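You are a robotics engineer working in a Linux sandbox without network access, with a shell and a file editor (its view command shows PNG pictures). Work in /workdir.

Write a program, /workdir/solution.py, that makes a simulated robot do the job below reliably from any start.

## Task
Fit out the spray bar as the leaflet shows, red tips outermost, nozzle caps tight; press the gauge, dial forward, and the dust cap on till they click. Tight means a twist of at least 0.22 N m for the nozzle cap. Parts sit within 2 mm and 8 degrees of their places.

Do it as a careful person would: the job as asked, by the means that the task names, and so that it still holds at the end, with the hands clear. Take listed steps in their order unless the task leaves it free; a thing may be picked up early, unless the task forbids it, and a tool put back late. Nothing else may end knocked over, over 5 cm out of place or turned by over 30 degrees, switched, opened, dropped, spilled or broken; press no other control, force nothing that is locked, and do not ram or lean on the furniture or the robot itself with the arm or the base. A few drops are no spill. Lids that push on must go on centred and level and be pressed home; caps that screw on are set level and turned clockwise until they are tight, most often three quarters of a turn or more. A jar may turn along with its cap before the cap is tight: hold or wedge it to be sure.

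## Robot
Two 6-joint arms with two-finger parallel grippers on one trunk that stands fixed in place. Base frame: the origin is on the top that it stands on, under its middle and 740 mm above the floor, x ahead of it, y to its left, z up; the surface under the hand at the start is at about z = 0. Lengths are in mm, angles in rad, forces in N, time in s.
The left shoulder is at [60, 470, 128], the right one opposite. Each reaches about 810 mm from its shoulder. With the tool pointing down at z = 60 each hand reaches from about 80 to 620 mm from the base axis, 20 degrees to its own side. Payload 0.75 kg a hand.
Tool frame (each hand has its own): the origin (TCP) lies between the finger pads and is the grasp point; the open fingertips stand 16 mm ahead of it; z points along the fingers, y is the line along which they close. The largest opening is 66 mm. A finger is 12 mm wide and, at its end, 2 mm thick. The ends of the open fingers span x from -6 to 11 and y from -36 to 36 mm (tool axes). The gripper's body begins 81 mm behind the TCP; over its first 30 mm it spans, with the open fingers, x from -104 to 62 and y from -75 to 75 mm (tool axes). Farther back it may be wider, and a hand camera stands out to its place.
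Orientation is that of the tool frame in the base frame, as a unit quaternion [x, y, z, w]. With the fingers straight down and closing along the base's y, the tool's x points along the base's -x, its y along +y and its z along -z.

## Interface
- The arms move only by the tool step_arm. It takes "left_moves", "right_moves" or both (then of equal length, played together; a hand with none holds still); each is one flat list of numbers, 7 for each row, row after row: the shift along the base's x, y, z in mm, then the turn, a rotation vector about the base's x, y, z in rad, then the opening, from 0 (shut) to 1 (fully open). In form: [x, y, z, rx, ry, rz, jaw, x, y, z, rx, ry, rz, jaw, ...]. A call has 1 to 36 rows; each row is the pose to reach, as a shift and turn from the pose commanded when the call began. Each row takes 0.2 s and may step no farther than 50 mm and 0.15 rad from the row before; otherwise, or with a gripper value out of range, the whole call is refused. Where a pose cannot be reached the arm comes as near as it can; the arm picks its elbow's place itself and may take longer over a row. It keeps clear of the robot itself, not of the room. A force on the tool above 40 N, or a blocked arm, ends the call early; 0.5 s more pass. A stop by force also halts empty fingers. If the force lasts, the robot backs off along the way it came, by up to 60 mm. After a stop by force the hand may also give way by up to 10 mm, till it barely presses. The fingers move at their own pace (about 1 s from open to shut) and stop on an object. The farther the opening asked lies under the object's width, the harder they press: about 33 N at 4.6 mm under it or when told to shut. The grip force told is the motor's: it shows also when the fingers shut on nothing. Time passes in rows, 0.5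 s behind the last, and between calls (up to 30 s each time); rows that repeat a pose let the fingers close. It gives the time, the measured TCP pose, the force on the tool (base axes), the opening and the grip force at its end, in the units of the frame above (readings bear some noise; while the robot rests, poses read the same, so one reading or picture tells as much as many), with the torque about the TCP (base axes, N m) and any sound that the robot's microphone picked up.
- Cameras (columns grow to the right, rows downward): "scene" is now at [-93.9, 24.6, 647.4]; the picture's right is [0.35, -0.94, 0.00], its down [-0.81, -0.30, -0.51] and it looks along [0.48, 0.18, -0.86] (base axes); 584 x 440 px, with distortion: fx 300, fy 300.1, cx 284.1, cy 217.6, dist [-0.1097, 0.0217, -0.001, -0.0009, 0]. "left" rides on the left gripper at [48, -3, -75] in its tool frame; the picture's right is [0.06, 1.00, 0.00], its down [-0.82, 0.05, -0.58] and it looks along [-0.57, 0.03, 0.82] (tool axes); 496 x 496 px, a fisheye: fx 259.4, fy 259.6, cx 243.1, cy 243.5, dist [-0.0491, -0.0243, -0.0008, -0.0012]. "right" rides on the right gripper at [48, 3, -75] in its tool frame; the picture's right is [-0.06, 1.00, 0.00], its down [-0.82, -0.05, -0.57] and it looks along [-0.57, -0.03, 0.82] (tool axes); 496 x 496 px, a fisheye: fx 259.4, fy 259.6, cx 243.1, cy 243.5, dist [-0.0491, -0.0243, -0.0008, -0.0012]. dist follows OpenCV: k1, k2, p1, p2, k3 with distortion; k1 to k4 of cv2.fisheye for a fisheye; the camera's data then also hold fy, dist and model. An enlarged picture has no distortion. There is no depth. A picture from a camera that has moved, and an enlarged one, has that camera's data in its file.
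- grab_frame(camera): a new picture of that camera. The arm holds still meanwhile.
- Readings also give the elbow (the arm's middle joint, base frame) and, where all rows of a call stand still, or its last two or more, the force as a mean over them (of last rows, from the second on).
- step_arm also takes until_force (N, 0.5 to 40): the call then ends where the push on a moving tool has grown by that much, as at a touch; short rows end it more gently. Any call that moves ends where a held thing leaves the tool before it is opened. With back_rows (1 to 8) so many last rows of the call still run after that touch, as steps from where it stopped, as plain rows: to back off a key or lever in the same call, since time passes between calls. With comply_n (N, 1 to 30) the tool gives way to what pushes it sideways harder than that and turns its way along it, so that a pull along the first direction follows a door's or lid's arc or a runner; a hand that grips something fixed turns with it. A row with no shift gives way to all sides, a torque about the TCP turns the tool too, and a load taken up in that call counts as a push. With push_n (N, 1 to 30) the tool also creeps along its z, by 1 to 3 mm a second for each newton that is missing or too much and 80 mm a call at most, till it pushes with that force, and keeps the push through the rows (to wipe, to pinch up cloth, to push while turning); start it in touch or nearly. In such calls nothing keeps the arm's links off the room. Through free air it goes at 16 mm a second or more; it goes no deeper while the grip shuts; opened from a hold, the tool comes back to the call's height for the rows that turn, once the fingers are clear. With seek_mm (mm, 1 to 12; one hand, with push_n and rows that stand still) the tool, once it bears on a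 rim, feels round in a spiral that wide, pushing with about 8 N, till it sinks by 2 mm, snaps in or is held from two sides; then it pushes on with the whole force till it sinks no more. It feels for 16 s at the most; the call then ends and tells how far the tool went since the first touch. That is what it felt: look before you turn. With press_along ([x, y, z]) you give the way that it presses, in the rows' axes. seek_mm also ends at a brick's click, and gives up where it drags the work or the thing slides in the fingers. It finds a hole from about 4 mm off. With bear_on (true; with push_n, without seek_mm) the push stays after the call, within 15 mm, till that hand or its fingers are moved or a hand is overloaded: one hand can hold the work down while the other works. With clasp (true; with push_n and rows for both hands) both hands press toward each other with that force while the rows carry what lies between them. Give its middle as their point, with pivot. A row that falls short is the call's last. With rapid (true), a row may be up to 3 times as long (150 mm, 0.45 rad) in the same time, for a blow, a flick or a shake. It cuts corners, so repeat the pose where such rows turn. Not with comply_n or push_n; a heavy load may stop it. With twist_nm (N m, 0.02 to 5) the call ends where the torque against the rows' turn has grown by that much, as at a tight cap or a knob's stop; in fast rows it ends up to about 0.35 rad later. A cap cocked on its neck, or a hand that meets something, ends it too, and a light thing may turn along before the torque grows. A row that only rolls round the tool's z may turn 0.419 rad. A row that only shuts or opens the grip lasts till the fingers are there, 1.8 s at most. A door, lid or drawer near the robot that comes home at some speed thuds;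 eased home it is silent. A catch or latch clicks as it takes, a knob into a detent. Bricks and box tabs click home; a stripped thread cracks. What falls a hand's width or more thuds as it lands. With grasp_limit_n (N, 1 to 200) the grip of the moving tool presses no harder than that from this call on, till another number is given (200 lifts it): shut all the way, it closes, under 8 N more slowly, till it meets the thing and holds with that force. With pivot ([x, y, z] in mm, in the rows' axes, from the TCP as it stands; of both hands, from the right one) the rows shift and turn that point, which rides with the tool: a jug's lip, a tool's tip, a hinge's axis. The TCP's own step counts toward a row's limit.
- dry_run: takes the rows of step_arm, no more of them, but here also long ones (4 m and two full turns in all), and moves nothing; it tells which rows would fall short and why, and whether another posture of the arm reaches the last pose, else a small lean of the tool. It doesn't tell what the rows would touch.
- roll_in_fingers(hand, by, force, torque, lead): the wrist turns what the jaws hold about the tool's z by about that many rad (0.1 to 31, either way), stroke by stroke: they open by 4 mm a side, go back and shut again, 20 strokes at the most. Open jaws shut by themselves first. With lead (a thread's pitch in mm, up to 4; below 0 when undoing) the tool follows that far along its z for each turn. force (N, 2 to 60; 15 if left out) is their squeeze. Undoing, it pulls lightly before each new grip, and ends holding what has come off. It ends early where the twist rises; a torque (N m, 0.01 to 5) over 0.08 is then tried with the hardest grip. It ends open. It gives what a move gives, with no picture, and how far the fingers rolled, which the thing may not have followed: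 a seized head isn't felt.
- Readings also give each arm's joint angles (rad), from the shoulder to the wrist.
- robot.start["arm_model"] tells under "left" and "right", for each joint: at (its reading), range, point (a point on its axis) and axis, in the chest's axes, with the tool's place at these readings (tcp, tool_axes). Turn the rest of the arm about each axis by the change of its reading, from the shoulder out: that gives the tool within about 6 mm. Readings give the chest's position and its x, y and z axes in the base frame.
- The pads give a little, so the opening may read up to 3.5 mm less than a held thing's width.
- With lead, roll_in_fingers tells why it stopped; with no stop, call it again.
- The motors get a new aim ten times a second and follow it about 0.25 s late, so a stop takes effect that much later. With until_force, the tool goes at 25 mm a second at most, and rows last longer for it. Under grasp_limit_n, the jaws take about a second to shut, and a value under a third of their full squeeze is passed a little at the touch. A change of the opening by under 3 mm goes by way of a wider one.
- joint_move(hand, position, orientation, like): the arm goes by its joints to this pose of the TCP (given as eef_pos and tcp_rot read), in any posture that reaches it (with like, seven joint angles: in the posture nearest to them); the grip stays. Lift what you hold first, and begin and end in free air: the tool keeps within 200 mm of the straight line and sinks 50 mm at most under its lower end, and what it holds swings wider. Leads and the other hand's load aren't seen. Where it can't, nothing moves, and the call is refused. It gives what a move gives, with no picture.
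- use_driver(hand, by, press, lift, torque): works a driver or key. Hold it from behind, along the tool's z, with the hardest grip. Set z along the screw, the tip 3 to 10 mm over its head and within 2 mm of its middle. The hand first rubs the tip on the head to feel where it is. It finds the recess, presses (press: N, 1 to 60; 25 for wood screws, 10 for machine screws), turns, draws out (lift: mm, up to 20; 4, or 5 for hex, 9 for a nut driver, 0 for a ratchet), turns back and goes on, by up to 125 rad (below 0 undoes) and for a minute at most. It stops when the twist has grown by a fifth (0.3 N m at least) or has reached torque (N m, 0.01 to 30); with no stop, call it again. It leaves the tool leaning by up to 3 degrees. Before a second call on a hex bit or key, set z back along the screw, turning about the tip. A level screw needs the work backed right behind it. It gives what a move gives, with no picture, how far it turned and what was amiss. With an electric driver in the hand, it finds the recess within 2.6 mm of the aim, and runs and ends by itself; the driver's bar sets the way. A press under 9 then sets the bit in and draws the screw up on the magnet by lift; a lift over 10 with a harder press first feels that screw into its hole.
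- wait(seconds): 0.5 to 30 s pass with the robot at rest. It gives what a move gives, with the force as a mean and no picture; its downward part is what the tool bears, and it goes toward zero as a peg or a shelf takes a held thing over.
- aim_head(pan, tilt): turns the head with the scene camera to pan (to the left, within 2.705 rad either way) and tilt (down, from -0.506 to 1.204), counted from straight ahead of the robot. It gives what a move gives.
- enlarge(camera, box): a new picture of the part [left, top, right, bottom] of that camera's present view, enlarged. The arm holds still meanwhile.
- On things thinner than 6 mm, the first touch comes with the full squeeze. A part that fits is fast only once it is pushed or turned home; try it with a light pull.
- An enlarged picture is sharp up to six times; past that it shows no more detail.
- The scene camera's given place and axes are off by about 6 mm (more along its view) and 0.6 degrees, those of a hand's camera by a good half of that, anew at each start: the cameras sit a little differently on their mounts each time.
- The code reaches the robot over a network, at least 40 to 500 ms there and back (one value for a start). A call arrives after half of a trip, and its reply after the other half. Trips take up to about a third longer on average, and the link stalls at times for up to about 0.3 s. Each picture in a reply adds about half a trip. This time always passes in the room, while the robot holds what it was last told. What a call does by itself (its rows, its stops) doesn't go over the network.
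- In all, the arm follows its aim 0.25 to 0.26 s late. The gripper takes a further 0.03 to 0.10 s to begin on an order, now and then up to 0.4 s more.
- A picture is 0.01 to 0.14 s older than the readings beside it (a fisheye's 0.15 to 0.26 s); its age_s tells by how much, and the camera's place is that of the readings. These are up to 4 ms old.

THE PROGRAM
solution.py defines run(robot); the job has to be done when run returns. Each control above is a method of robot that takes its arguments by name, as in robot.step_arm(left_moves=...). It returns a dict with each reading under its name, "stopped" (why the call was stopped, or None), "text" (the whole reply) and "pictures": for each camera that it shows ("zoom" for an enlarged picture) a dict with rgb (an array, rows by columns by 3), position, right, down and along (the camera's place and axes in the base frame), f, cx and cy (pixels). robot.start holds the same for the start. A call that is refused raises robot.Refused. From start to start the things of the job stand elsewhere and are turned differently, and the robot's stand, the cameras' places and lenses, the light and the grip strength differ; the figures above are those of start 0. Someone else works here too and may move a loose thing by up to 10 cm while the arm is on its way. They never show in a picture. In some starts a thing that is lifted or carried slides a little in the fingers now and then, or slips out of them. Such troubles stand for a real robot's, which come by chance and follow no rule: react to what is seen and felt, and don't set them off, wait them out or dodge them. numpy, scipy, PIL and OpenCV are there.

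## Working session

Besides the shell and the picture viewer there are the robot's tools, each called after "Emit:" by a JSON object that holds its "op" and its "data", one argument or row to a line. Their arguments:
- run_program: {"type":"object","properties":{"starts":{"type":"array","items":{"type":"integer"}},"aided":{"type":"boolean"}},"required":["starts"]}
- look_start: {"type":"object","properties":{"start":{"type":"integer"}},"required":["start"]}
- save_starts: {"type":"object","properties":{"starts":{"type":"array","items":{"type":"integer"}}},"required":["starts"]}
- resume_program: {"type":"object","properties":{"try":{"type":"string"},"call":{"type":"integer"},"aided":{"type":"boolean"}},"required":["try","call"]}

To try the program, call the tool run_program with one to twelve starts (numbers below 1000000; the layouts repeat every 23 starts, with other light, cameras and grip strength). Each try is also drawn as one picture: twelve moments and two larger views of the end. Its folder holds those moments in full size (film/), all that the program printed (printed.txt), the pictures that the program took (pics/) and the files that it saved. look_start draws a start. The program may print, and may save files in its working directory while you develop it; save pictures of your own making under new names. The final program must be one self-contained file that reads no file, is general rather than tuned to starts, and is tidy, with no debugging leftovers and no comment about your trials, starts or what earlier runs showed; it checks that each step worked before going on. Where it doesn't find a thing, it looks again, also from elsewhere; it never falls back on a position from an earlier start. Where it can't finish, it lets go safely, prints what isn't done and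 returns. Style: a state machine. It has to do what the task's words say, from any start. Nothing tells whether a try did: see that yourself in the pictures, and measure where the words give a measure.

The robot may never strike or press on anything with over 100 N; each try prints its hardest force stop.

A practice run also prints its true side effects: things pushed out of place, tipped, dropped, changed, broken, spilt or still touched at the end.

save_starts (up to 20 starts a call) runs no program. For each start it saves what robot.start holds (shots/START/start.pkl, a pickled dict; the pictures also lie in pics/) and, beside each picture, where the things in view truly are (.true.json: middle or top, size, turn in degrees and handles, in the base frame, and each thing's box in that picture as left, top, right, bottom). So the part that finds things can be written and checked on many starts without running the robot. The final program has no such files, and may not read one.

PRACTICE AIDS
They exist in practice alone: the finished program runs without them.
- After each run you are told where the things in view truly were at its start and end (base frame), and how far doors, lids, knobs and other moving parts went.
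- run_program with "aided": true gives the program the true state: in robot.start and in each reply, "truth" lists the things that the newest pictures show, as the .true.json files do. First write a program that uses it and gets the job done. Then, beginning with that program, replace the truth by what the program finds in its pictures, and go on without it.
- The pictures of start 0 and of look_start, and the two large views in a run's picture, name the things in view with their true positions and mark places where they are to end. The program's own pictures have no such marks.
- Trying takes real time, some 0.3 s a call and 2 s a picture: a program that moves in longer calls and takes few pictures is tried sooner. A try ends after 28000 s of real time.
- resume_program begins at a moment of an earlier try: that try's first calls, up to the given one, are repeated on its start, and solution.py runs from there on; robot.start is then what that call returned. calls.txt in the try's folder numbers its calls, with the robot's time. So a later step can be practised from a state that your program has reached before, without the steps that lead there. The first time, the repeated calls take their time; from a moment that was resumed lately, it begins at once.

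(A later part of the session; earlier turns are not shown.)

View /tmp/m.png

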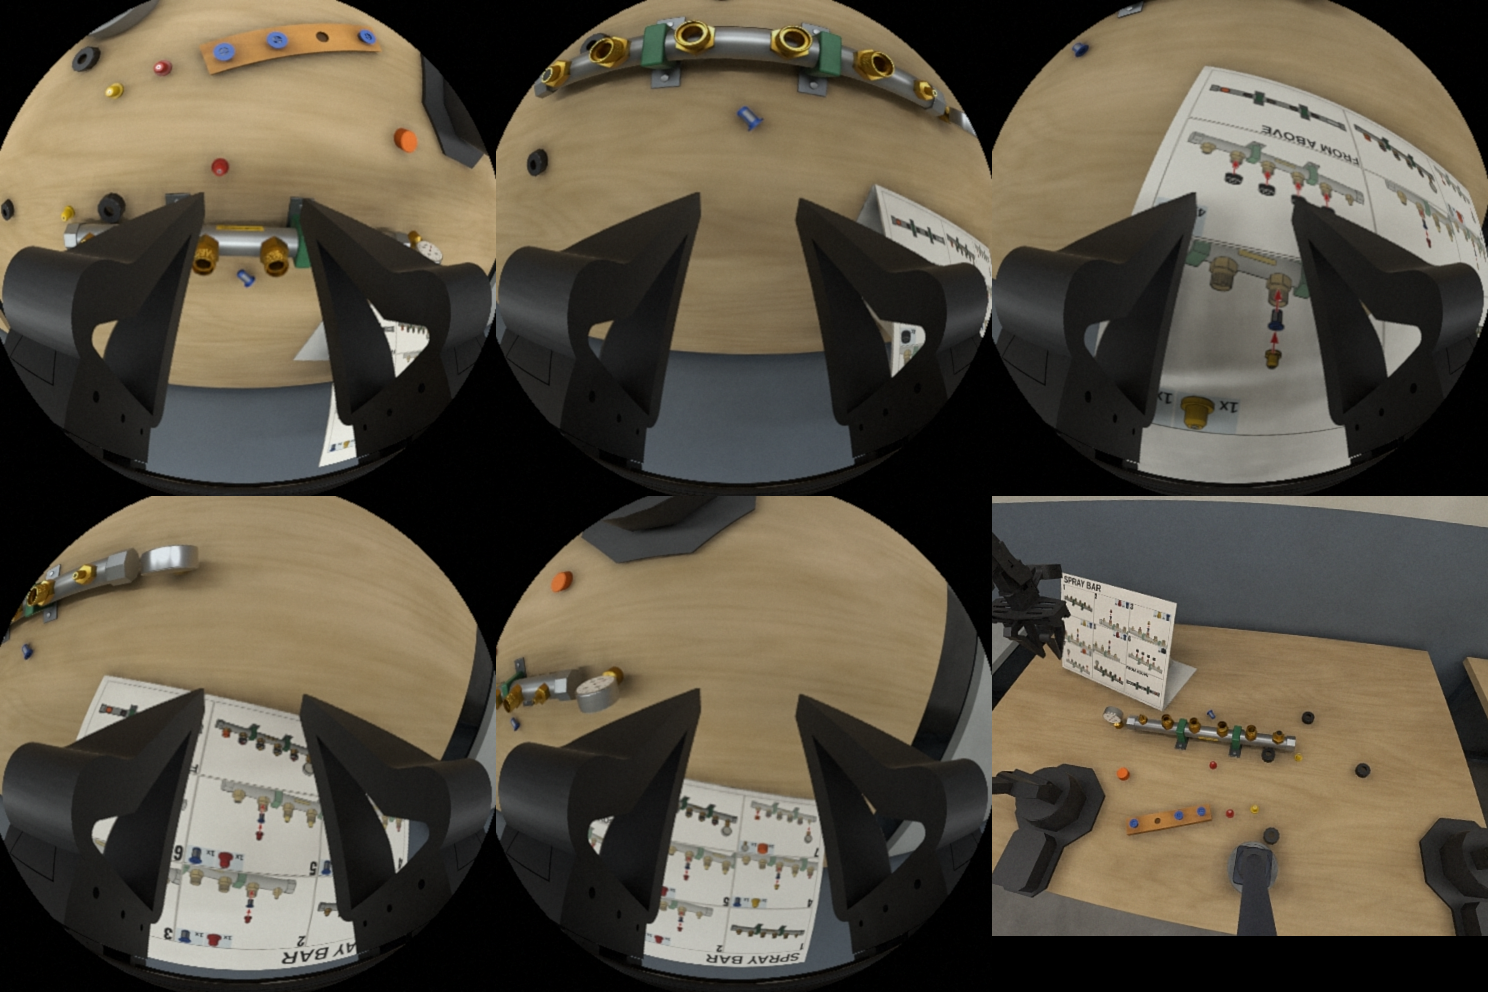

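```bash
cd /workdir && wc -l src/*.py && cat src/a_vision.py
```

```text
  455 src/a_vision.py
  260 src/b_arm.py
  286 src/c_bench.py
  540 src/d_job.py
 1541 total
"""Fit out the spray bar: strainers and tips, nozzle caps, gauge and dust cap.

Things are located by fitting their outlines in enlarged pictures.  Every grasp and every
insertion is aimed by measuring the part and its place in one picture of the hand's camera.
Lengths are in mm and angles in rad; z = 0 is the table.
"""
from contextlib import suppress
from dataclasses import dataclass, field
from functools import cached_property
from itertools import combinations

import cv2
import numpy as np
from scipy.spatial import ConvexHull
from scipy.spatial.distance import cdist
from scipy.spatial.transform import Rotation

UP = np.array([0.0, 0.0, 1.0])
EYE = np.eye(3)


# ---------------------------------------------------------------- geometry

def unit(v):
    return v / np.linalg.norm(v, axis=-1, keepdims=True)


def turn(rotvec):
    return Rotation.from_rotvec(rotvec).as_matrix()


def rotvec(matrix):
    return Rotation.from_matrix(matrix).as_rotvec()


def cross_matrix(v):
    return np.cross(EYE, v)


def lever(arm):
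    """What a shift and turn at one point come to at a point `arm` away from it."""
    return np.block([[EYE, -cross_matrix(arm)], [0 * EYE, EYE]])


def between(a, b):
    """The shortest turn that takes direction a to direction b."""
    axis = np.cross(a, b)
    sine = np.linalg.norm(axis)
    return axis * np.arctan2(sine, a @ b) / (sine + 1e-12)


def wrap(angle, period=2 * np.pi):
    return (angle + period / 2) % period - period / 2


class Pose:
    """A frame: its axes R and its origin t."""

    def __init__(self, R=EYE, t=(0, 0, 0)):
        self.R, self.t = np.array(R, float), np.array(t, float)

    def __matmul__(self, other):
        return Pose(self.R @ other.R, self(other.t))

    def __call__(self, points):
        return np.asarray(points, float) @ self.R.T + self.t

    @property
    def inv(self):
        return Pose(self.R.T, -self.t @ self.R)

    @property
    def yaw(self):
        return np.arctan2(-self.R[0, 1], self.R[1, 1])

    @property
    def lean(self):
        return np.arccos(np.clip(self.R[2, 2], -1, 1))

    def moved(self, shift=(0, 0, 0), by=(0, 0, 0)):
        return Pose(turn(by) @ self.R, self.t + shift)

    def raised(self, height):
        return self.moved(UP * height)

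    def to(self, other):
        """Shift and turn that lead from this pose to the other."""
        return np.r_[other.t - self.t, rotvec(other.R @ self.R.T)]


def apart(a, b):
    """The level distance between two poses."""
    return np.hypot(*(a.t - b.t)[:2])


def askew(a, b):
    """The angle between two poses."""
    return np.linalg.norm(a.to(b)[3:])


def upright(place, yaw=0.0):
    return Pose(turn(UP * yaw), place)


def downward(place, yaw=0.0, lean=0.0):
    """The tool pointing down.  At yaw 0 its camera is on the robot's side; it leans toward that side."""
    return Pose(turn(UP * yaw) @ turn([0, np.pi - lean, 0]), place)


# ---------------------------------------------------------------- shapes

class Solid:
    """A convex body of one paint, or, with `facing`, a flat patch on one."""

    def __init__(self, corners, paint, traced=True, facing=None):
        self.corners, self.paint = np.asarray(corners, float), paint
        self.traced, self.facing = traced, facing
        self.middle = self.corners.mean(0)
        self.size = np.linalg.norm(self.corners - self.middle, axis=1).max()

    @cached_property
    def planes(self):
        return np.unique(ConvexHull(self.corners).equations.round(5), axis=0)


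def lathe(profile, at=(0, 0, 0), sides=48, axis=2, phase=0.0):
    """Corners of a turned body, from its (radius, height) pairs."""
    angles = np.arange(sides) * 2 * np.pi / sides + phase
    swell = 1 + (np.pi / sides) ** 2 / 3 if sides > 12 else 1
    points = [[swell * r * np.cos(a), swell * r * np.sin(a), z] for r, z in profile for a in angles]
    return np.roll(points, axis - 2, axis=1) + at


def block(x, y, z, bevel=0.0):
    """Corners of a box, from its spans."""
    return [np.array([x[i], y[j], z[k]]) + bevel * (1 - 2 * np.array([i, j, k])) * (1 - EYE[face])
            for face in range(3 if bevel else 1) for i in (0, 1) for j in (0, 1) for k in (0, 1)]


PORTS = (108.0, 36.0, -36.0, -108.0)   # along the bar's y, from the gauge's end
GAUGE_NIPPLE, DUST_NIPPLE = 176.0, -176.0
RIM, NIPPLE_TOP = 77.0, 73.5


def bar_shape():
    solids = []
    for y in PORTS:
        solids += [Solid(lathe([(12.42, 57.5), (12.42, 75.2), (11.3, RIM)], (0, y, 0)), "brass"),
                   Solid(lathe([(16.5, 43.4), (16.5, 57.5)], (0, y, 0), 6), "brass")]
    for y, hexagon, stem, nose, bore in ((GAUGE_NIPPLE, 11.95, 5.0, 3.4, 2.22),
                                         (DUST_NIPPLE, 16.4, 9.5, 7.9, 6.7)):
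        solids += [Solid(lathe([(stem, 58.3), (stem, 70.9), (nose, NIPPLE_TOP)], (0, y, 0)), "brass"),
                   Solid(lathe([(hexagon, 44.4), (hexagon, 58.3)], (0, y, 0), 6), "brass"),
                   Solid(lathe([(bore, NIPPLE_TOP)], (0, y, 0)), "grey", facing=UP)]
    for side in (1, -1):
        y = 72 * side
        solids += [Solid(block((-21.7, 21.7), (y - 9.7, y + 9.7), (1.2, 51.4), 2.0), "green"),
                   Solid(block((-42.6, 42.6), (y - 14.5, y + 14.5), (2.7, 3.2)), "grey"),
                   Solid(lathe([(21, 198 * side), (21, 219.3 * side)], (0, 0, 31.5), 6, 1, np.pi / 2), "grey")]
    for y in np.arange(-198, 198, 66):
        solids.append(Solid(lathe([(16.65, y), (16.65, y + 66)], (0, 0, 31.5), axis=1), "grey"))
    return solids


def finger_shape(opening):
    tip = np.array([[-1.9, -0.1, 16], [8.1, -0.1, 16], [-1.9, 1.6, 16], [8.1, 1.6, 16]])
    root = np.array([[-12.5, 2.9, -14], [13.3, 2.9, -14], [-12.5, 10, -14], [13.3, 16.6, -14]])
    solids = []
    for side in (1, -1):
        for ends, traced in (((tip, root), True), ((root + 0.2 * UP, 2 * root - tip), False)):
            corners = (np.vstack(ends) + [0, opening / 2, 0]) * [1, side, 1]
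            solids.append(Solid(corners, "black", traced))
    return solids


def tip_shape(paint):
    return [Solid(lathe([(9.42, 0), (9.42, 4.4)]), paint),
            Solid(lathe([(6.47, 4.4), (6.47, 14.8), (4.34, 18.45)]), paint),
            Solid(lathe([(2.37, 18.45)]), "grey", facing=UP)]


BAR = bar_shape()
STRAINER = [Solid(lathe([(9.4, 19.7), (9.4, 21.8)]), "blue"),
            Solid(lathe([(4.28, 21.8)]), "hole", facing=UP),
            Solid(lathe([(6.35, 0), (6.35, 19.7)]), "mesh", traced=False)]
FALLEN_STRAINER = STRAINER[:2] + [Solid(lathe([(4.7, 0), (6.35, 2.2), (6.35, 19.7)]), "blue")]
CAP = [Solid(np.r_[lathe([(17.37, 0), (17.37, 15.9)], sides=12), lathe([(15.9, 17.4)])], "black"),
       Solid(lathe([(7.4, 17.4)]), "hole", facing=UP),
       Solid(lathe([(13.4, 0)]), "black", facing=-UP)]
DUST_CAP = [Solid(lathe([(13.9, 0), (13.9, 16.85), (13.0, 17.7)]), "orange"),
            Solid(lathe([(10.3, 0)]), "black", facing=-UP)]
GAUGE = [Solid(lathe([(25, -11.2), (25, 12)], (0, 0, 50), axis=0), "steel", traced=False),
         Solid(lathe([(22.45, -11.3)], (0, 0, 50), axis=0), "white", facing=-EYE[0]),
         Solid(lathe([(24, 12.1)], (0, 0, 50), axis=0), "grey", facing=EYE[0]),
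         Solid(lathe([(12.27, 0), (12.27, 17.4)]), "brass")]


# ---------------------------------------------------------------- pictures

class View:
    """A picture with its camera's lens and pose."""

    def __init__(self, picture, pose=None):
        self.rgb = np.asarray(picture["rgb"], np.float32)
        self.pose = pose or given_pose(picture)
        self.f = np.array([picture["f"], picture.get("fy", picture["f"])], float)
        self.centre = np.array([picture["cx"], picture["cy"]], float)
        self.lens, self.k = picture.get("model"), np.array(picture.get("dist", ()), float)
        self.size = np.array(self.rgb.shape[1::-1])

    @cached_property
    def grid(self):
        return np.stack(np.meshgrid(*map(np.arange, self.size)), -1)

    def _pixels(self, local):
        x, y, z = np.moveaxis(local, -1, 0)
        k = self.k
        if self.lens == "fisheye":
            r = np.hypot(x, y) + 1e-12
            angle = np.arctan2(r, z)
            scale = angle * np.polyval([*k[::-1], 1], np.minimum(angle, 1.3) ** 2) / r
            u, v = x * scale, y * scale
        else:
            u, v = x / np.maximum(z, 1e-3), y / np.maximum(z, 1e-3)
            if self.lens == "radial":
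                r2 = u * u + v * v
                scale = np.polyval([k[4], k[1], k[0], 1], r2)
                u, v = (u * scale + 2 * k[2] * u * v + k[3] * (r2 + 2 * u * u),
                        v * scale + 2 * k[3] * u * v + k[2] * (r2 + 2 * v * v))
        return np.stack([u, v], -1) * self.f + self.centre

    def project(self, points):
        return self._pixels(self.pose.inv(points))

    def sees(self, points, margin=4):
        local = self.pose.inv(points)
        pixels = self._pixels(local)
        inside = ((pixels > margin) & (pixels < self.size - 1 - margin)).all(-1)
        return inside & (unit(local)[..., 2] > 0.5)

    def shows(self, mask, point):
        """Whether a point appears within the mask."""
        return bool(self.sees(point) and mask[tuple(self.project(point).round().astype(int)[::-1])])

    def rays(self, pixels):
        flat = (np.asarray(pixels, float) - self.centre) / self.f
        if self.lens == "fisheye":
            r = np.linalg.norm(flat, axis=-1, keepdims=True) + 1e-12
            angle = r
            for _ in range(12):
                angle = r / np.polyval([*self.k[::-1], 1], np.minimum(angle, 1.3) ** 2)
            local = np.concatenate([flat * np.sin(angle) / r, np.cos(angle)], -1)
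        else:
            local = np.concatenate([flat, np.ones_like(flat[..., :1])], -1)
            for _ in range(12 if self.lens else 0):
                local[..., :2] += (pixels - self._pixels(local)) / self.f
        return unit(local) @ self.pose.R.T

    def on_level(self, pixels, height):
        rays = self.rays(pixels)
        return self.pose.t + rays * (height - self.pose.t[2]) / np.minimum(rays[..., 2:], -1e-3)

    def box(self, point, span):
        """The part of the picture to enlarge, to see `span` mm to each side of a point."""
        half = span * self.f[0] / np.linalg.norm(point - self.pose.t)
        half = np.clip(half * self.size / self.size[0], self.size / 12, self.size / 2 - 1)
        middle = np.clip(self.project(point), half, self.size - 1 - half)
        return np.r_[middle - half, middle + half].round().astype(int).tolist()

    def mask(self, bodies, grow=0):
        """The pixels that the bodies cover."""
        mask = np.zeros(self.rgb.shape[:2], np.uint8)
        for solids, pose in bodies:
            for solid in solids:
                corners = pose(solid.corners)
                if self.sees(corners, -40).any():
                    pixels = np.clip(self.project(corners), -3000, 3000).round().astype(np.int32)
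                    cv2.fillConvexPoly(mask, cv2.convexHull(pixels), 1)
        return cv2.dilate(mask, np.ones((2 * grow + 1,) * 2, np.uint8)) > 0


def given_pose(picture):
    axes = np.column_stack([picture["right"], picture["down"], picture["along"]])
    return Pose(Rotation.from_matrix(axes).as_matrix(), picture["position"])


def likeness(rgb, paint):
    """A measure that falls by about 1 across the outline of a thing of this paint."""
    r, g, b = np.moveaxis(rgb, -1, 0)
    total = r + g + b + 20
    if paint == "black":
        return -np.log(total) / 0.8
    if paint == "white":
        return np.log(3 * rgb.min(-1) + 20) / 0.6
    if paint == "red":
        return np.minimum(np.minimum(5 * (r - 2 * g + b), 8 * (r - g)) / total, 1.05)
    weights = {"brass": (4, 1.67, -5.67), "yellow": (2.86, 2.86, -5.72), "orange": (4.44, -2.22, -2.22),
               "blue": (-2.5, 0, 2.5), "green": (-4, 4, 0), "grey": (-5.5, 0, 5.5), "hole": (8.3, 0, -8.3)}
    return rgb @ np.array(weights[paint], np.float32) / total


# ---------------------------------------------------------------- fitting outlines

def contour(solid, eye, spacing):
    """Points and tangents, `spacing` rad apart, on a solid's outline as seen from the eye."""
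    sight = solid.corners - eye
    ahead = unit(solid.middle - eye)
    depth = sight @ ahead
    if depth.min() < 1 or (solid.facing is not None and ahead @ solid.facing > -0.15):
        return np.zeros((0, 3)), np.zeros((0, 3))
    across = unit(np.cross(ahead, [0.6, 0.64, 0.48]))
    flat = np.c_[sight @ across, sight @ np.cross(ahead, across)] / depth[:, None]
    hull = cv2.convexHull(1000 * flat.astype(np.float32), returnPoints=False)[:, 0]
    starts, ends = solid.corners[hull], solid.corners[np.roll(hull, -1)]
    arc = np.r_[0, np.cumsum(np.linalg.norm(unit(ends - eye) - unit(starts - eye), axis=1))]
    at = np.arange(spacing / 2, arc[-1], spacing)
    edge = np.searchsorted(arc, at) - 1
    share = ((at - arc[edge]) / np.diff(arc)[edge])[:, None]
    return starts[edge] * (1 - share) + ends[edge] * share, unit(ends[edge] - starts[edge])


def pierce(solid, eye, rays, grow):
    """How far along each ray it enters the solid; infinite where it misses."""
    gaps = solid.planes[:, :3] @ eye + solid.planes[:, 3] - grow
    rates = rays @ solid.planes[:, :3].T + 1e-12
    entry = np.where(rates < 0, -gaps / rates, 0).max(1)
    return np.where(entry < np.where(rates > 0, -gaps / rates, 1e9).min(1), entry, np.inf)


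def outline(view, solids, pose, blockers=(), step=4.0):
    """The visible outline: its points in the body's frame, pixels, outward normals and solids."""
    eye = pose.inv(view.pose.t)
    pieces = [(i, *contour(s, eye, step / view.f[0])) for i, s in enumerate(solids) if s.traced]
    owner = np.concatenate([np.full(len(p), i) for i, p, _ in pieces])
    points, tangents = (np.concatenate([piece[k] for piece in pieces]) for k in (1, 2))
    paints = np.array([s.paint if s.facing is None else "" for s in solids])[owner]
    shown = view.sees(pose(points))
    for body, (others, place) in enumerate([(solids, pose), *blockers]):
        eye = place.inv(view.pose.t)
        sight = (place.inv @ pose)(points) - eye
        distance, rays = np.linalg.norm(sight, axis=1), unit(sight)
        for i, other in enumerate(others):
            near = shown & (np.linalg.norm(np.cross(rays, other.middle - eye), axis=1) < other.size + 1)
            if not body:
                near &= owner != i
            if other.facing is None and near.any():
                hidden = pierce(other, eye, rays[near], 0.3 if body else -0.1) < distance[near] - 0.3
                merged = np.isfinite(pierce(other, eye, rays[near], 0.3)) & (paints[near] == other.paint)
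                shown[near] = ~(hidden | merged)
    points, tangents = points[shown], tangents[shown]
    pixels = view.project(pose(points))
    along = unit(view.project(pose(points + 0.1 * tangents)) - pixels)
    return points, pixels, np.c_[along[:, 1], -along[:, 0]], owner[shown]


def sample(image, pixels):
    pixels = pixels.astype(np.float32)
    return cv2.remap(image, pixels[..., 0], pixels[..., 1], cv2.INTER_LINEAR,
                     borderMode=cv2.BORDER_REPLICATE)


def find_edges(view, pixels, normals, paints, reach):
    """For each outline pixel: how far along its normal the paint ends, and how clearly."""
    width = 2 * (max(1, round(reach / 5)) + 1)
    offsets = np.arange(-reach - 4 - width / 2, reach + 4.1 + width / 2, 0.5)
    lines = pixels[:, None] + offsets[:, None] * normals[:, None]
    sideways = (normals[:, ::-1] * [-1, 1])[:, None]
    colours = sum(sample(view.rgb, lines + side * sideways) for side in (-1, 0, 1)) / 3
    like = np.zeros(colours.shape[:2])
    for paint in set(paints):
        like[paints == paint] = likeness(colours[paints == paint], paint)
    dial = paints == "white"      # ends at its bezel, however dark it is beyond
    like[dial] = np.maximum(like[dial], like[dial].max(1, keepdims=True) - 0.7)
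    sums = np.c_[np.zeros(len(like)), np.cumsum(like, 1)]
    at = np.flatnonzero(np.abs(offsets) <= reach)
    fall = (sums[:, at] - sums[:, at - width] - sums[:, at + width + 1] + sums[:, at + 1]) / width
    best = np.argmax(np.minimum(fall, 3) * (1 - 0.5 * (offsets[at] / reach) ** 2), 1)
    rows, around = np.arange(len(like)), np.arange(-6, 7)
    window = colours[rows[:, None], at[best][:, None] + np.arange(-7, 8)]
    contrast = window[:, -5:-1].mean(1) - window[:, 1:5].mean(1)
    profile = np.einsum("nkc,nc->nk", window, contrast)
    slope = np.maximum(profile[:, 2:] - profile[:, :-2], 0) * np.exp(-0.5 * (around / 7) ** 2)
    slope = np.maximum(slope - 0.35 * slope.max(1, keepdims=True), 0)
    return offsets[at[best]] + 0.5 * (slope @ around) / (slope.sum(1) + 1e-6), fall[rows, best]


def rough_shift(view, solids, pose, blockers, radius):
    """The shift across the line of sight, of `radius` mm at most, that best matches the picture."""
    points, pixels, normals, owner = outline(view, solids, pose, blockers, 6.0)
    if len(points) < 8:
        return np.zeros(3)
    middle = pose(points).mean(0)
    distance = np.linalg.norm(middle - view.pose.t)
    cell = max(radius * view.f[0] / distance / 14, 0.7)
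    grid = cell * np.stack(np.meshgrid(np.arange(-14, 15), np.arange(-14, 15)), -1).reshape(-1, 2)
    paints = np.array([s.paint for s in solids])[owner]
    score = np.zeros(len(grid))
    for paint in set(paints):
        image = cv2.GaussianBlur(likeness(view.rgb, paint), (0, 0), 0.6 * cell)
        spots = pixels[paints == paint][:, None] + grid
        out = (1 + cell) * normals[paints == paint][:, None]
        score += np.clip(sample(image, spots - out) - sample(image, spots + out), -0.3, 0.8).sum(0)
    shift = grid[np.argmax(score * (1 - 0.15 * (grid ** 2).sum(1) / (14 * cell) ** 2))]
    return view.pose.t + distance * view.rays(view.project(middle) + shift) - middle


@dataclass
class Match:
    pose: Pose
    share: float = 0.0          # of the visible outline, the part that was found in its place
    count: int = 0
    information: np.ndarray = field(default_factory=lambda: np.zeros((6, 6)))

    @property
    def score(self):
        return self.share * self.count


def spread(shift, lean, yaw=None):
    """A covariance of shift and turn, from standard deviations."""
    return np.diag(np.r_[np.ones(3) * shift, lean, lean, lean if yaw is None else yaw] ** 2)


def fit(views, solids, guess, prior, blockers=(), radius=0.0, reaches=(10, 5, 3)):
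    """The pose at which the body's outline lies on the edges in the views."""
    pose = guess.moved(rough_shift(views[0], solids, guess, blockers, radius)) if radius else guess
    stiffness, paints = np.linalg.inv(prior), np.array([s.paint for s in solids])
    for reach in reaches:
        found = []
        for view in views:
            points, pixels, normals, owner = outline(view, solids, pose, blockers)
            if len(points):
                offsets, fall = find_edges(view, pixels, normals, paints[owner], reach)
                found.append((view, points, pixels + offsets[:, None] * normals, normals, fall))
        if not found:
            return Match(guess)
        trust = np.clip((np.concatenate([f[4] for f in found]) - 0.15) / 0.25, 0, 1)
        for round_ in range(6):
            slopes, misses = [], []
            for view, points, edges, normals, _ in found:
                places = pose(points)
                pixels = view.project(places)
                slope = np.stack([((view.project(places + 0.01 * axis) - pixels) * normals).sum(1)
                                  for axis in EYE], 1) / 0.01
                slopes.append(np.c_[slope, np.cross(places - pose.t, slope)])
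                misses.append(((edges - pixels) * normals).sum(1))
            slopes, misses = np.concatenate(slopes), np.concatenate(misses)
            scale = max(1.0, reach * 0.6 ** (round_ + 0.5))
            weights = trust / (1 + (misses / scale) ** 2) ** 2 / (2 * scale)
            information = slopes.T @ (slopes * weights[:, None])
            step = np.linalg.solve(information + stiffness,
                                   slopes.T @ (weights * misses) - stiffness @ guess.to(pose))
            pose = pose.moved(step[:3], step[3:])
    good = (trust > 0.3) & (np.abs(misses) < 1.8)
    return Match(pose, good.mean(), int(good.sum()), information)
```

```bash
cd /workdir && cat src/b_arm.py
```

```text
# ---------------------------------------------------------------- arms

JOINTS = [0, 1, 3, 4, 5, 6]
LEAST_STEP = np.array([5, 12, 5, 0, 0, 10]) / 1000    # a joint is left alone for less than this
FULL_OPENING = 66.0
HAND_LENGTH, ARM_LENGTH = 200.0, 590.0                # wrist to TCP; shoulder to wrist, at most


class Chain:
    """An arm's nominal kinematics."""

    def __init__(self, start, hand):
        model = start["arm_model"][hand]
        chest = Pose(np.transpose(start["chest axes"]), start["chest position"])
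        self.zero, self.range = np.array(model["at"])[JOINTS], np.array(model["range"])[JOINTS]
        self.points = chest(model["point"])[JOINTS]
        self.axes = unit(np.array(model["axis"])[JOINTS]) @ chest.R.T
        self.end = chest @ Pose(turn(rotvec(np.transpose(model["tool_axes"]))), model["tcp"])

    def forward(self, q):
        """The tool's pose and its Jacobian."""
        frame, points, axes = Pose(), [], []
        for point, axis, R in zip(self.points, self.axes, turn(self.axes * (q - self.zero)[:, None])):
            points.append(frame(point))
            axes.append(frame.R @ axis)
            frame = frame @ Pose(R, point - R @ point)
        tool = frame @ self.end
        return tool, np.vstack([np.cross(axes, tool.t - points).T, np.transpose(axes)])

    def inverse(self, pose, q):
        scale = np.array([1, 1, 1, 200, 200, 200])
        for _ in range(60):
            tool, jacobian = self.forward(q)
            miss, slope = scale * tool.to(pose), scale[:, None] * jacobian
            if np.abs(miss).max() < 0.005:
                break
            step = np.linalg.solve(slope.T @ slope + 4 * np.eye(6), slope.T @ miss)
            q = np.clip(q + step * min(1, 0.3 / np.abs(step).max()), *self.range.T)
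        return q


class Trouble(Exception):
    """A step did not go as it should."""


class Arm:
    """One arm.  A Kalman filter learns from its pictures how far it truly is from its readings."""

    # Likely errors: of the joints, of their sag, of the base, and of the tool as it moves about.
    ERRORS = np.r_[[0.03] * 6, [0.015] * 2, [10, 10, 4, 0.008, 0.008, 0.012], [1.2] * 3 + [0.006] * 3]

    def __init__(self, robot, hand):
        self.robot, self.hand = robot, hand
        self.chain = Chain(robot.start, hand)
        self.shoulder = self.chain.points[1]
        self.error, self.doubt = np.zeros(20), np.diag(self.ERRORS ** 2)
        self.reading, self.heard = None, ""
        self.drag = [0.09]      # torques that the wrist has read when it turned freely
        self.read(robot.start)
        self.aim, self.jaw = self.q, self.opening
        self.lens = robot.start["pictures"][hand]
        self.mount = self.reading.inv @ given_pose(self.lens)
        self.home = downward(self.shoulder * [1, 0.92, 0] + [210, 0, 300])

    def read(self, reply):
        reading = Pose(Rotation.from_quat(reply[self.hand + "_tcp_rot"]).as_matrix(),
                       reply[self.hand + "_eef_pos"])
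        way = reading.to(self.reading or reading)
        keep = np.r_[np.ones(14), [0.97 * np.exp(-np.linalg.norm(way / ([150] * 3 + [1] * 3)))] * 6]
        self.error = keep * self.error
        self.doubt = keep * self.doubt * keep[:, None] + np.diag((1 - keep ** 2) * self.ERRORS ** 2)
        self.q = self.chain.inverse(reading, np.array(reply[self.hand + "_joint angles"])[JOINTS])
        self.reply, self.reading, self.opening = reply, reading, reply[self.hand + "_opening"]
        self.heard += str(reply.get("heard", ""))

    # -- where the tool is

    def _basis(self, q):
        tool, jacobian = self.chain.forward(q)
        sag = jacobian[:, 1:3] * jacobian[2, 1:3] / 400
        return tool, np.c_[jacobian, sag, lever(tool.t - [250, 100, 0]), np.eye(6)]

    @property
    def tool(self):
        tool, basis = self._basis(self.q)
        return tool.moved(*np.split(basis @ self.error, 2))

    @property
    def fingers(self):
        return finger_shape(self.opening), self.tool

    @property
    def torque(self):
        """What resists a clockwise turn of the wrist, N m."""
        return -self.reading.R[:, 2] @ self.reply[self.hand + "_moment"]

    @property
    def wound(self):
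        """How far the wrist is turned clockwise from its middle."""
        return self.q[5] * np.sign(self.chain.axes[5] @ self.chain.end.R[:, 2])

    @property
    def clicked(self):
        return "snap" in self.heard or "click" in self.heard

    def _as_read(self, pose, q):
        """What the arm reads when its tool truly is at the pose, in a posture near q."""
        return pose.moved(*np.split(-self._basis(q)[1] @ self.error, 2))

    def joints_for(self, pose, q):
        for _ in range(3):
            q = self.chain.inverse(self._as_read(pose, q), q)
        return q

    def learn(self, match, truth, tolerance):
        """Correct the tool's pose, given where a fitted body truly is; return the body's new pose."""
        before = self.tool
        effect = lever(match.pose.t - before.t) @ self._basis(self.q)[1]
        noise = np.linalg.inv(match.information + np.linalg.inv(spread(100, 1))) + tolerance
        gain = self.doubt @ effect.T @ np.linalg.inv(effect @ self.doubt @ effect.T + noise)
        self.error = self.error + gain @ match.pose.to(truth)
        self.doubt = self.doubt - gain @ effect @ self.doubt
        return self.tool @ before.inv @ match.pose

    def look(self, at=None, span=0.0):
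        """The whole picture, or the part within `span` mm of a point, enlarged."""
        camera = self.tool @ self.mount
        if at is None:
            return View(self.robot.grab_frame(camera=self.hand)["pictures"][self.hand], camera)
        box = View(self.lens, camera).box(at, span)
        return View(self.robot.enlarge(camera=self.hand, box=box)["pictures"]["zoom"], camera)

    def past_fingers(self, view):
        """The pixels of a whole picture that the fingers cannot hide."""
        rays = view.rays(view.grid)
        local = rays @ self.tool.R
        return (rays @ view.pose.R[:, 2] > 0.6) & (local[..., 0] > -0.42 * local[..., 2]) & (rays[..., 2] < -0.7)

    # -- what it can reach

    def bearing(self, place):
        return np.arctan2(*(place - self.shoulder)[1::-1])

    def twist(self, pose):
        return wrap(pose.yaw - self.bearing(pose.t))

    def stretch(self, pose):
        return np.linalg.norm(pose([0, 0, -HAND_LENGTH]) - self.shoulder) / ARM_LENGTH

    def eased(self, pose):
        """The pose, leant back toward the shoulder as far as the arm's length asks."""
        axis = unit(np.cross(pose.t - self.shoulder, UP))
        for _ in range(20):
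            if self.stretch(pose) < 0.975:
                break
            pose = pose.moved(by=0.04 * axis)
        return pose

    def route(self, pose, height):
        """The way up to `height` at least, and over to the pose, or to `height` above it."""
        start = self.tool
        poses = [self.eased(start.raised(height - start.t[2]))] if start.t[2] < height - 12 else []
        start, end = (Pose(p.R, [*p.t[:2], max(p.t[2], height)]) for p in (start, pose))
        swing = UP * (self.bearing(end.t) + self.twist(end) - self.bearing(start.t) - self.twist(start))
        way = start.to(end.moved(by=-swing))
        count = int(np.linalg.norm(way[:3]) / 180 + abs(swing[2]) / 1.1) + 1
        for share in np.arange(1, count + 1) / count:
            poses.append(self.eased(start.moved(*np.split(way * share, 2)).moved(by=swing * share)))
        return poses

    def reaches(self, pose, height):
        """Whether the arm can travel to the pose, and a little lower and nearer to its base."""
        start, q, rows = self.chain.forward(self.aim)[0], self.q, [np.zeros(6)]
        for point in self.route(pose, height) + [pose.moved(3 * unit((self.shoulder - pose.t) * [1, 1, 0]) - 3 * UP)]:
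            q = self.joints_for(point, q)
            row = start.to(self._as_read(point, q))
            if row[3:] @ rows[-1][3:] < -2:     # on past half a turn
                row[3:] -= 2 * np.pi * unit(row[3:])
            rows.append(row)
        return "every row is in reach" in self.robot.dry_run(**self._moves(rows[1:]))["text"]

    # -- moving

    def _play(self, q):
        """How far behind its aim friction keeps each joint."""
        reach = np.linalg.norm((self.chain.forward(q)[0].t - self.shoulder)[:2])
        return np.array([1.5, max(13, 0.047 * reach), 7, 1.5, 3.5, 1.5]) / 1000

    def _moves(self, rows):
        return {self.hand + "_moves": np.c_[rows, np.full(len(rows), self.jaw / FULL_OPENING)].ravel().tolist()}

    def _step(self, rows, **options):
        self.read(self.robot.step_arm(**self._moves(rows), **options))
        if self.reply["stopped"] and "torque grew" not in self.reply["stopped"]:
            self.aim = self.q
            raise Trouble(f"the {self.hand} arm was stopped: {self.reply['stopped']}")

    def _follow(self, legs):
        """Play straight legs, each given as its joint aim and its pace (1 is the fastest)."""
        poses = [self.chain.forward(self.aim)[0]]
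        for self.aim, pace in legs + legs[-1:]:
            start = poses[-1]
            way = start.to(self.chain.forward(self.aim)[0])
            count = int(max(np.linalg.norm(way[:3]) / 45, np.linalg.norm(way[3:]) / 0.14) / pace) + 1
            poses += [start.moved(*np.split(way * (i + 1) / count, 2)) for i in range(count)]
        for first in range(0, len(poses) - 1, 20):
            self._step([poses[first].to(pose) for pose in poses[first + 1:first + 21]])

    def move(self, *poses, pace=0.3, lead=0.0, least=LEAST_STEP):
        """Go straight through poses.  Where a joint's step is too small to take, the others make up
        for it, so that the point `lead` mm ahead of the TCP still gets to its place."""
        q, legs = self.q, []
        slack = np.clip(self.aim - q, -self._play(q), self._play(q))
        self.aim = q + slack
        for pose in poses:
            goal = self.joints_for(pose, q)
            still = np.abs(goal - q) < least
            slope = np.diag([1, 1, 0.15, 20, 20, 20]) @ lever(lead * pose.R[:, 2]) @ self.chain.forward(goal)[1]
            goal[~still] += np.linalg.pinv(slope[:, ~still]) @ slope[:, still] @ (goal - q)[still]
            goal[still] = q[still]
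            slack = np.where(np.abs(goal - q) > 0.001, np.sign(goal - q) * self._play(goal), slack)
            slack[1] *= not still[1]
            if not legs and np.abs(goal - q).max() > 0.02:
                legs.append((q + slack, 1))
            legs.append((goal + slack, pace))
            q = goal
        self._follow(legs)

    def trim(self, pose, across, along, lead=0.0):
        """Move till the point `lead` mm ahead of the TCP rests this near its place; False if it stays far off."""
        for moves_left in range(8, -1, -1):
            miss = pose([0, 0, lead]) - self.tool([0, 0, lead])
            level = abs(miss[2]) < along and askew(self.tool, pose) < 0.03
            if (level and np.hypot(*miss[:2]) < across) or not moves_left:
                return abs(miss[2]) < along + 2.5 and np.hypot(*miss[:2]) < across + 1.5
            self.move(pose, lead=lead, least=LEAST_STEP * (1 if level else 0.35))

    def travel(self, pose, height):
        self.move(*self.route(pose, height), pace=1.0)

    def press(self, force):
        """Push straight down for a moment."""
        self._step(np.zeros((8, 6)), push_n=force, press_along=[0, 0, -1])
        self.aim = self.q + np.eye(6)[1] * self._play(self.q)

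    def relax(self):
        """Aim where the arm is, so that it neither presses nor creeps."""
        self._follow([(self.q, 1)])

    def roll(self, angle, step, **options):
        """Turn the wrist alone, clockwise, by `step` rad a row at most; return how far it went."""
        before, count = self.wound, int(abs(angle) / step) + 1
        axis = self.chain.forward(self.aim)[0].R[:, 2]
        self._step([np.r_[0, 0, 0, axis * angle * (i + 1) / count] for i in range(count)], **options)
        self.aim = np.r_[self.aim[:5], self.q[5]]
        return self.wound - before

    def grip(self, opening, **options):
        self.jaw = opening
        self._step(np.zeros((1, 6)), **options)
```

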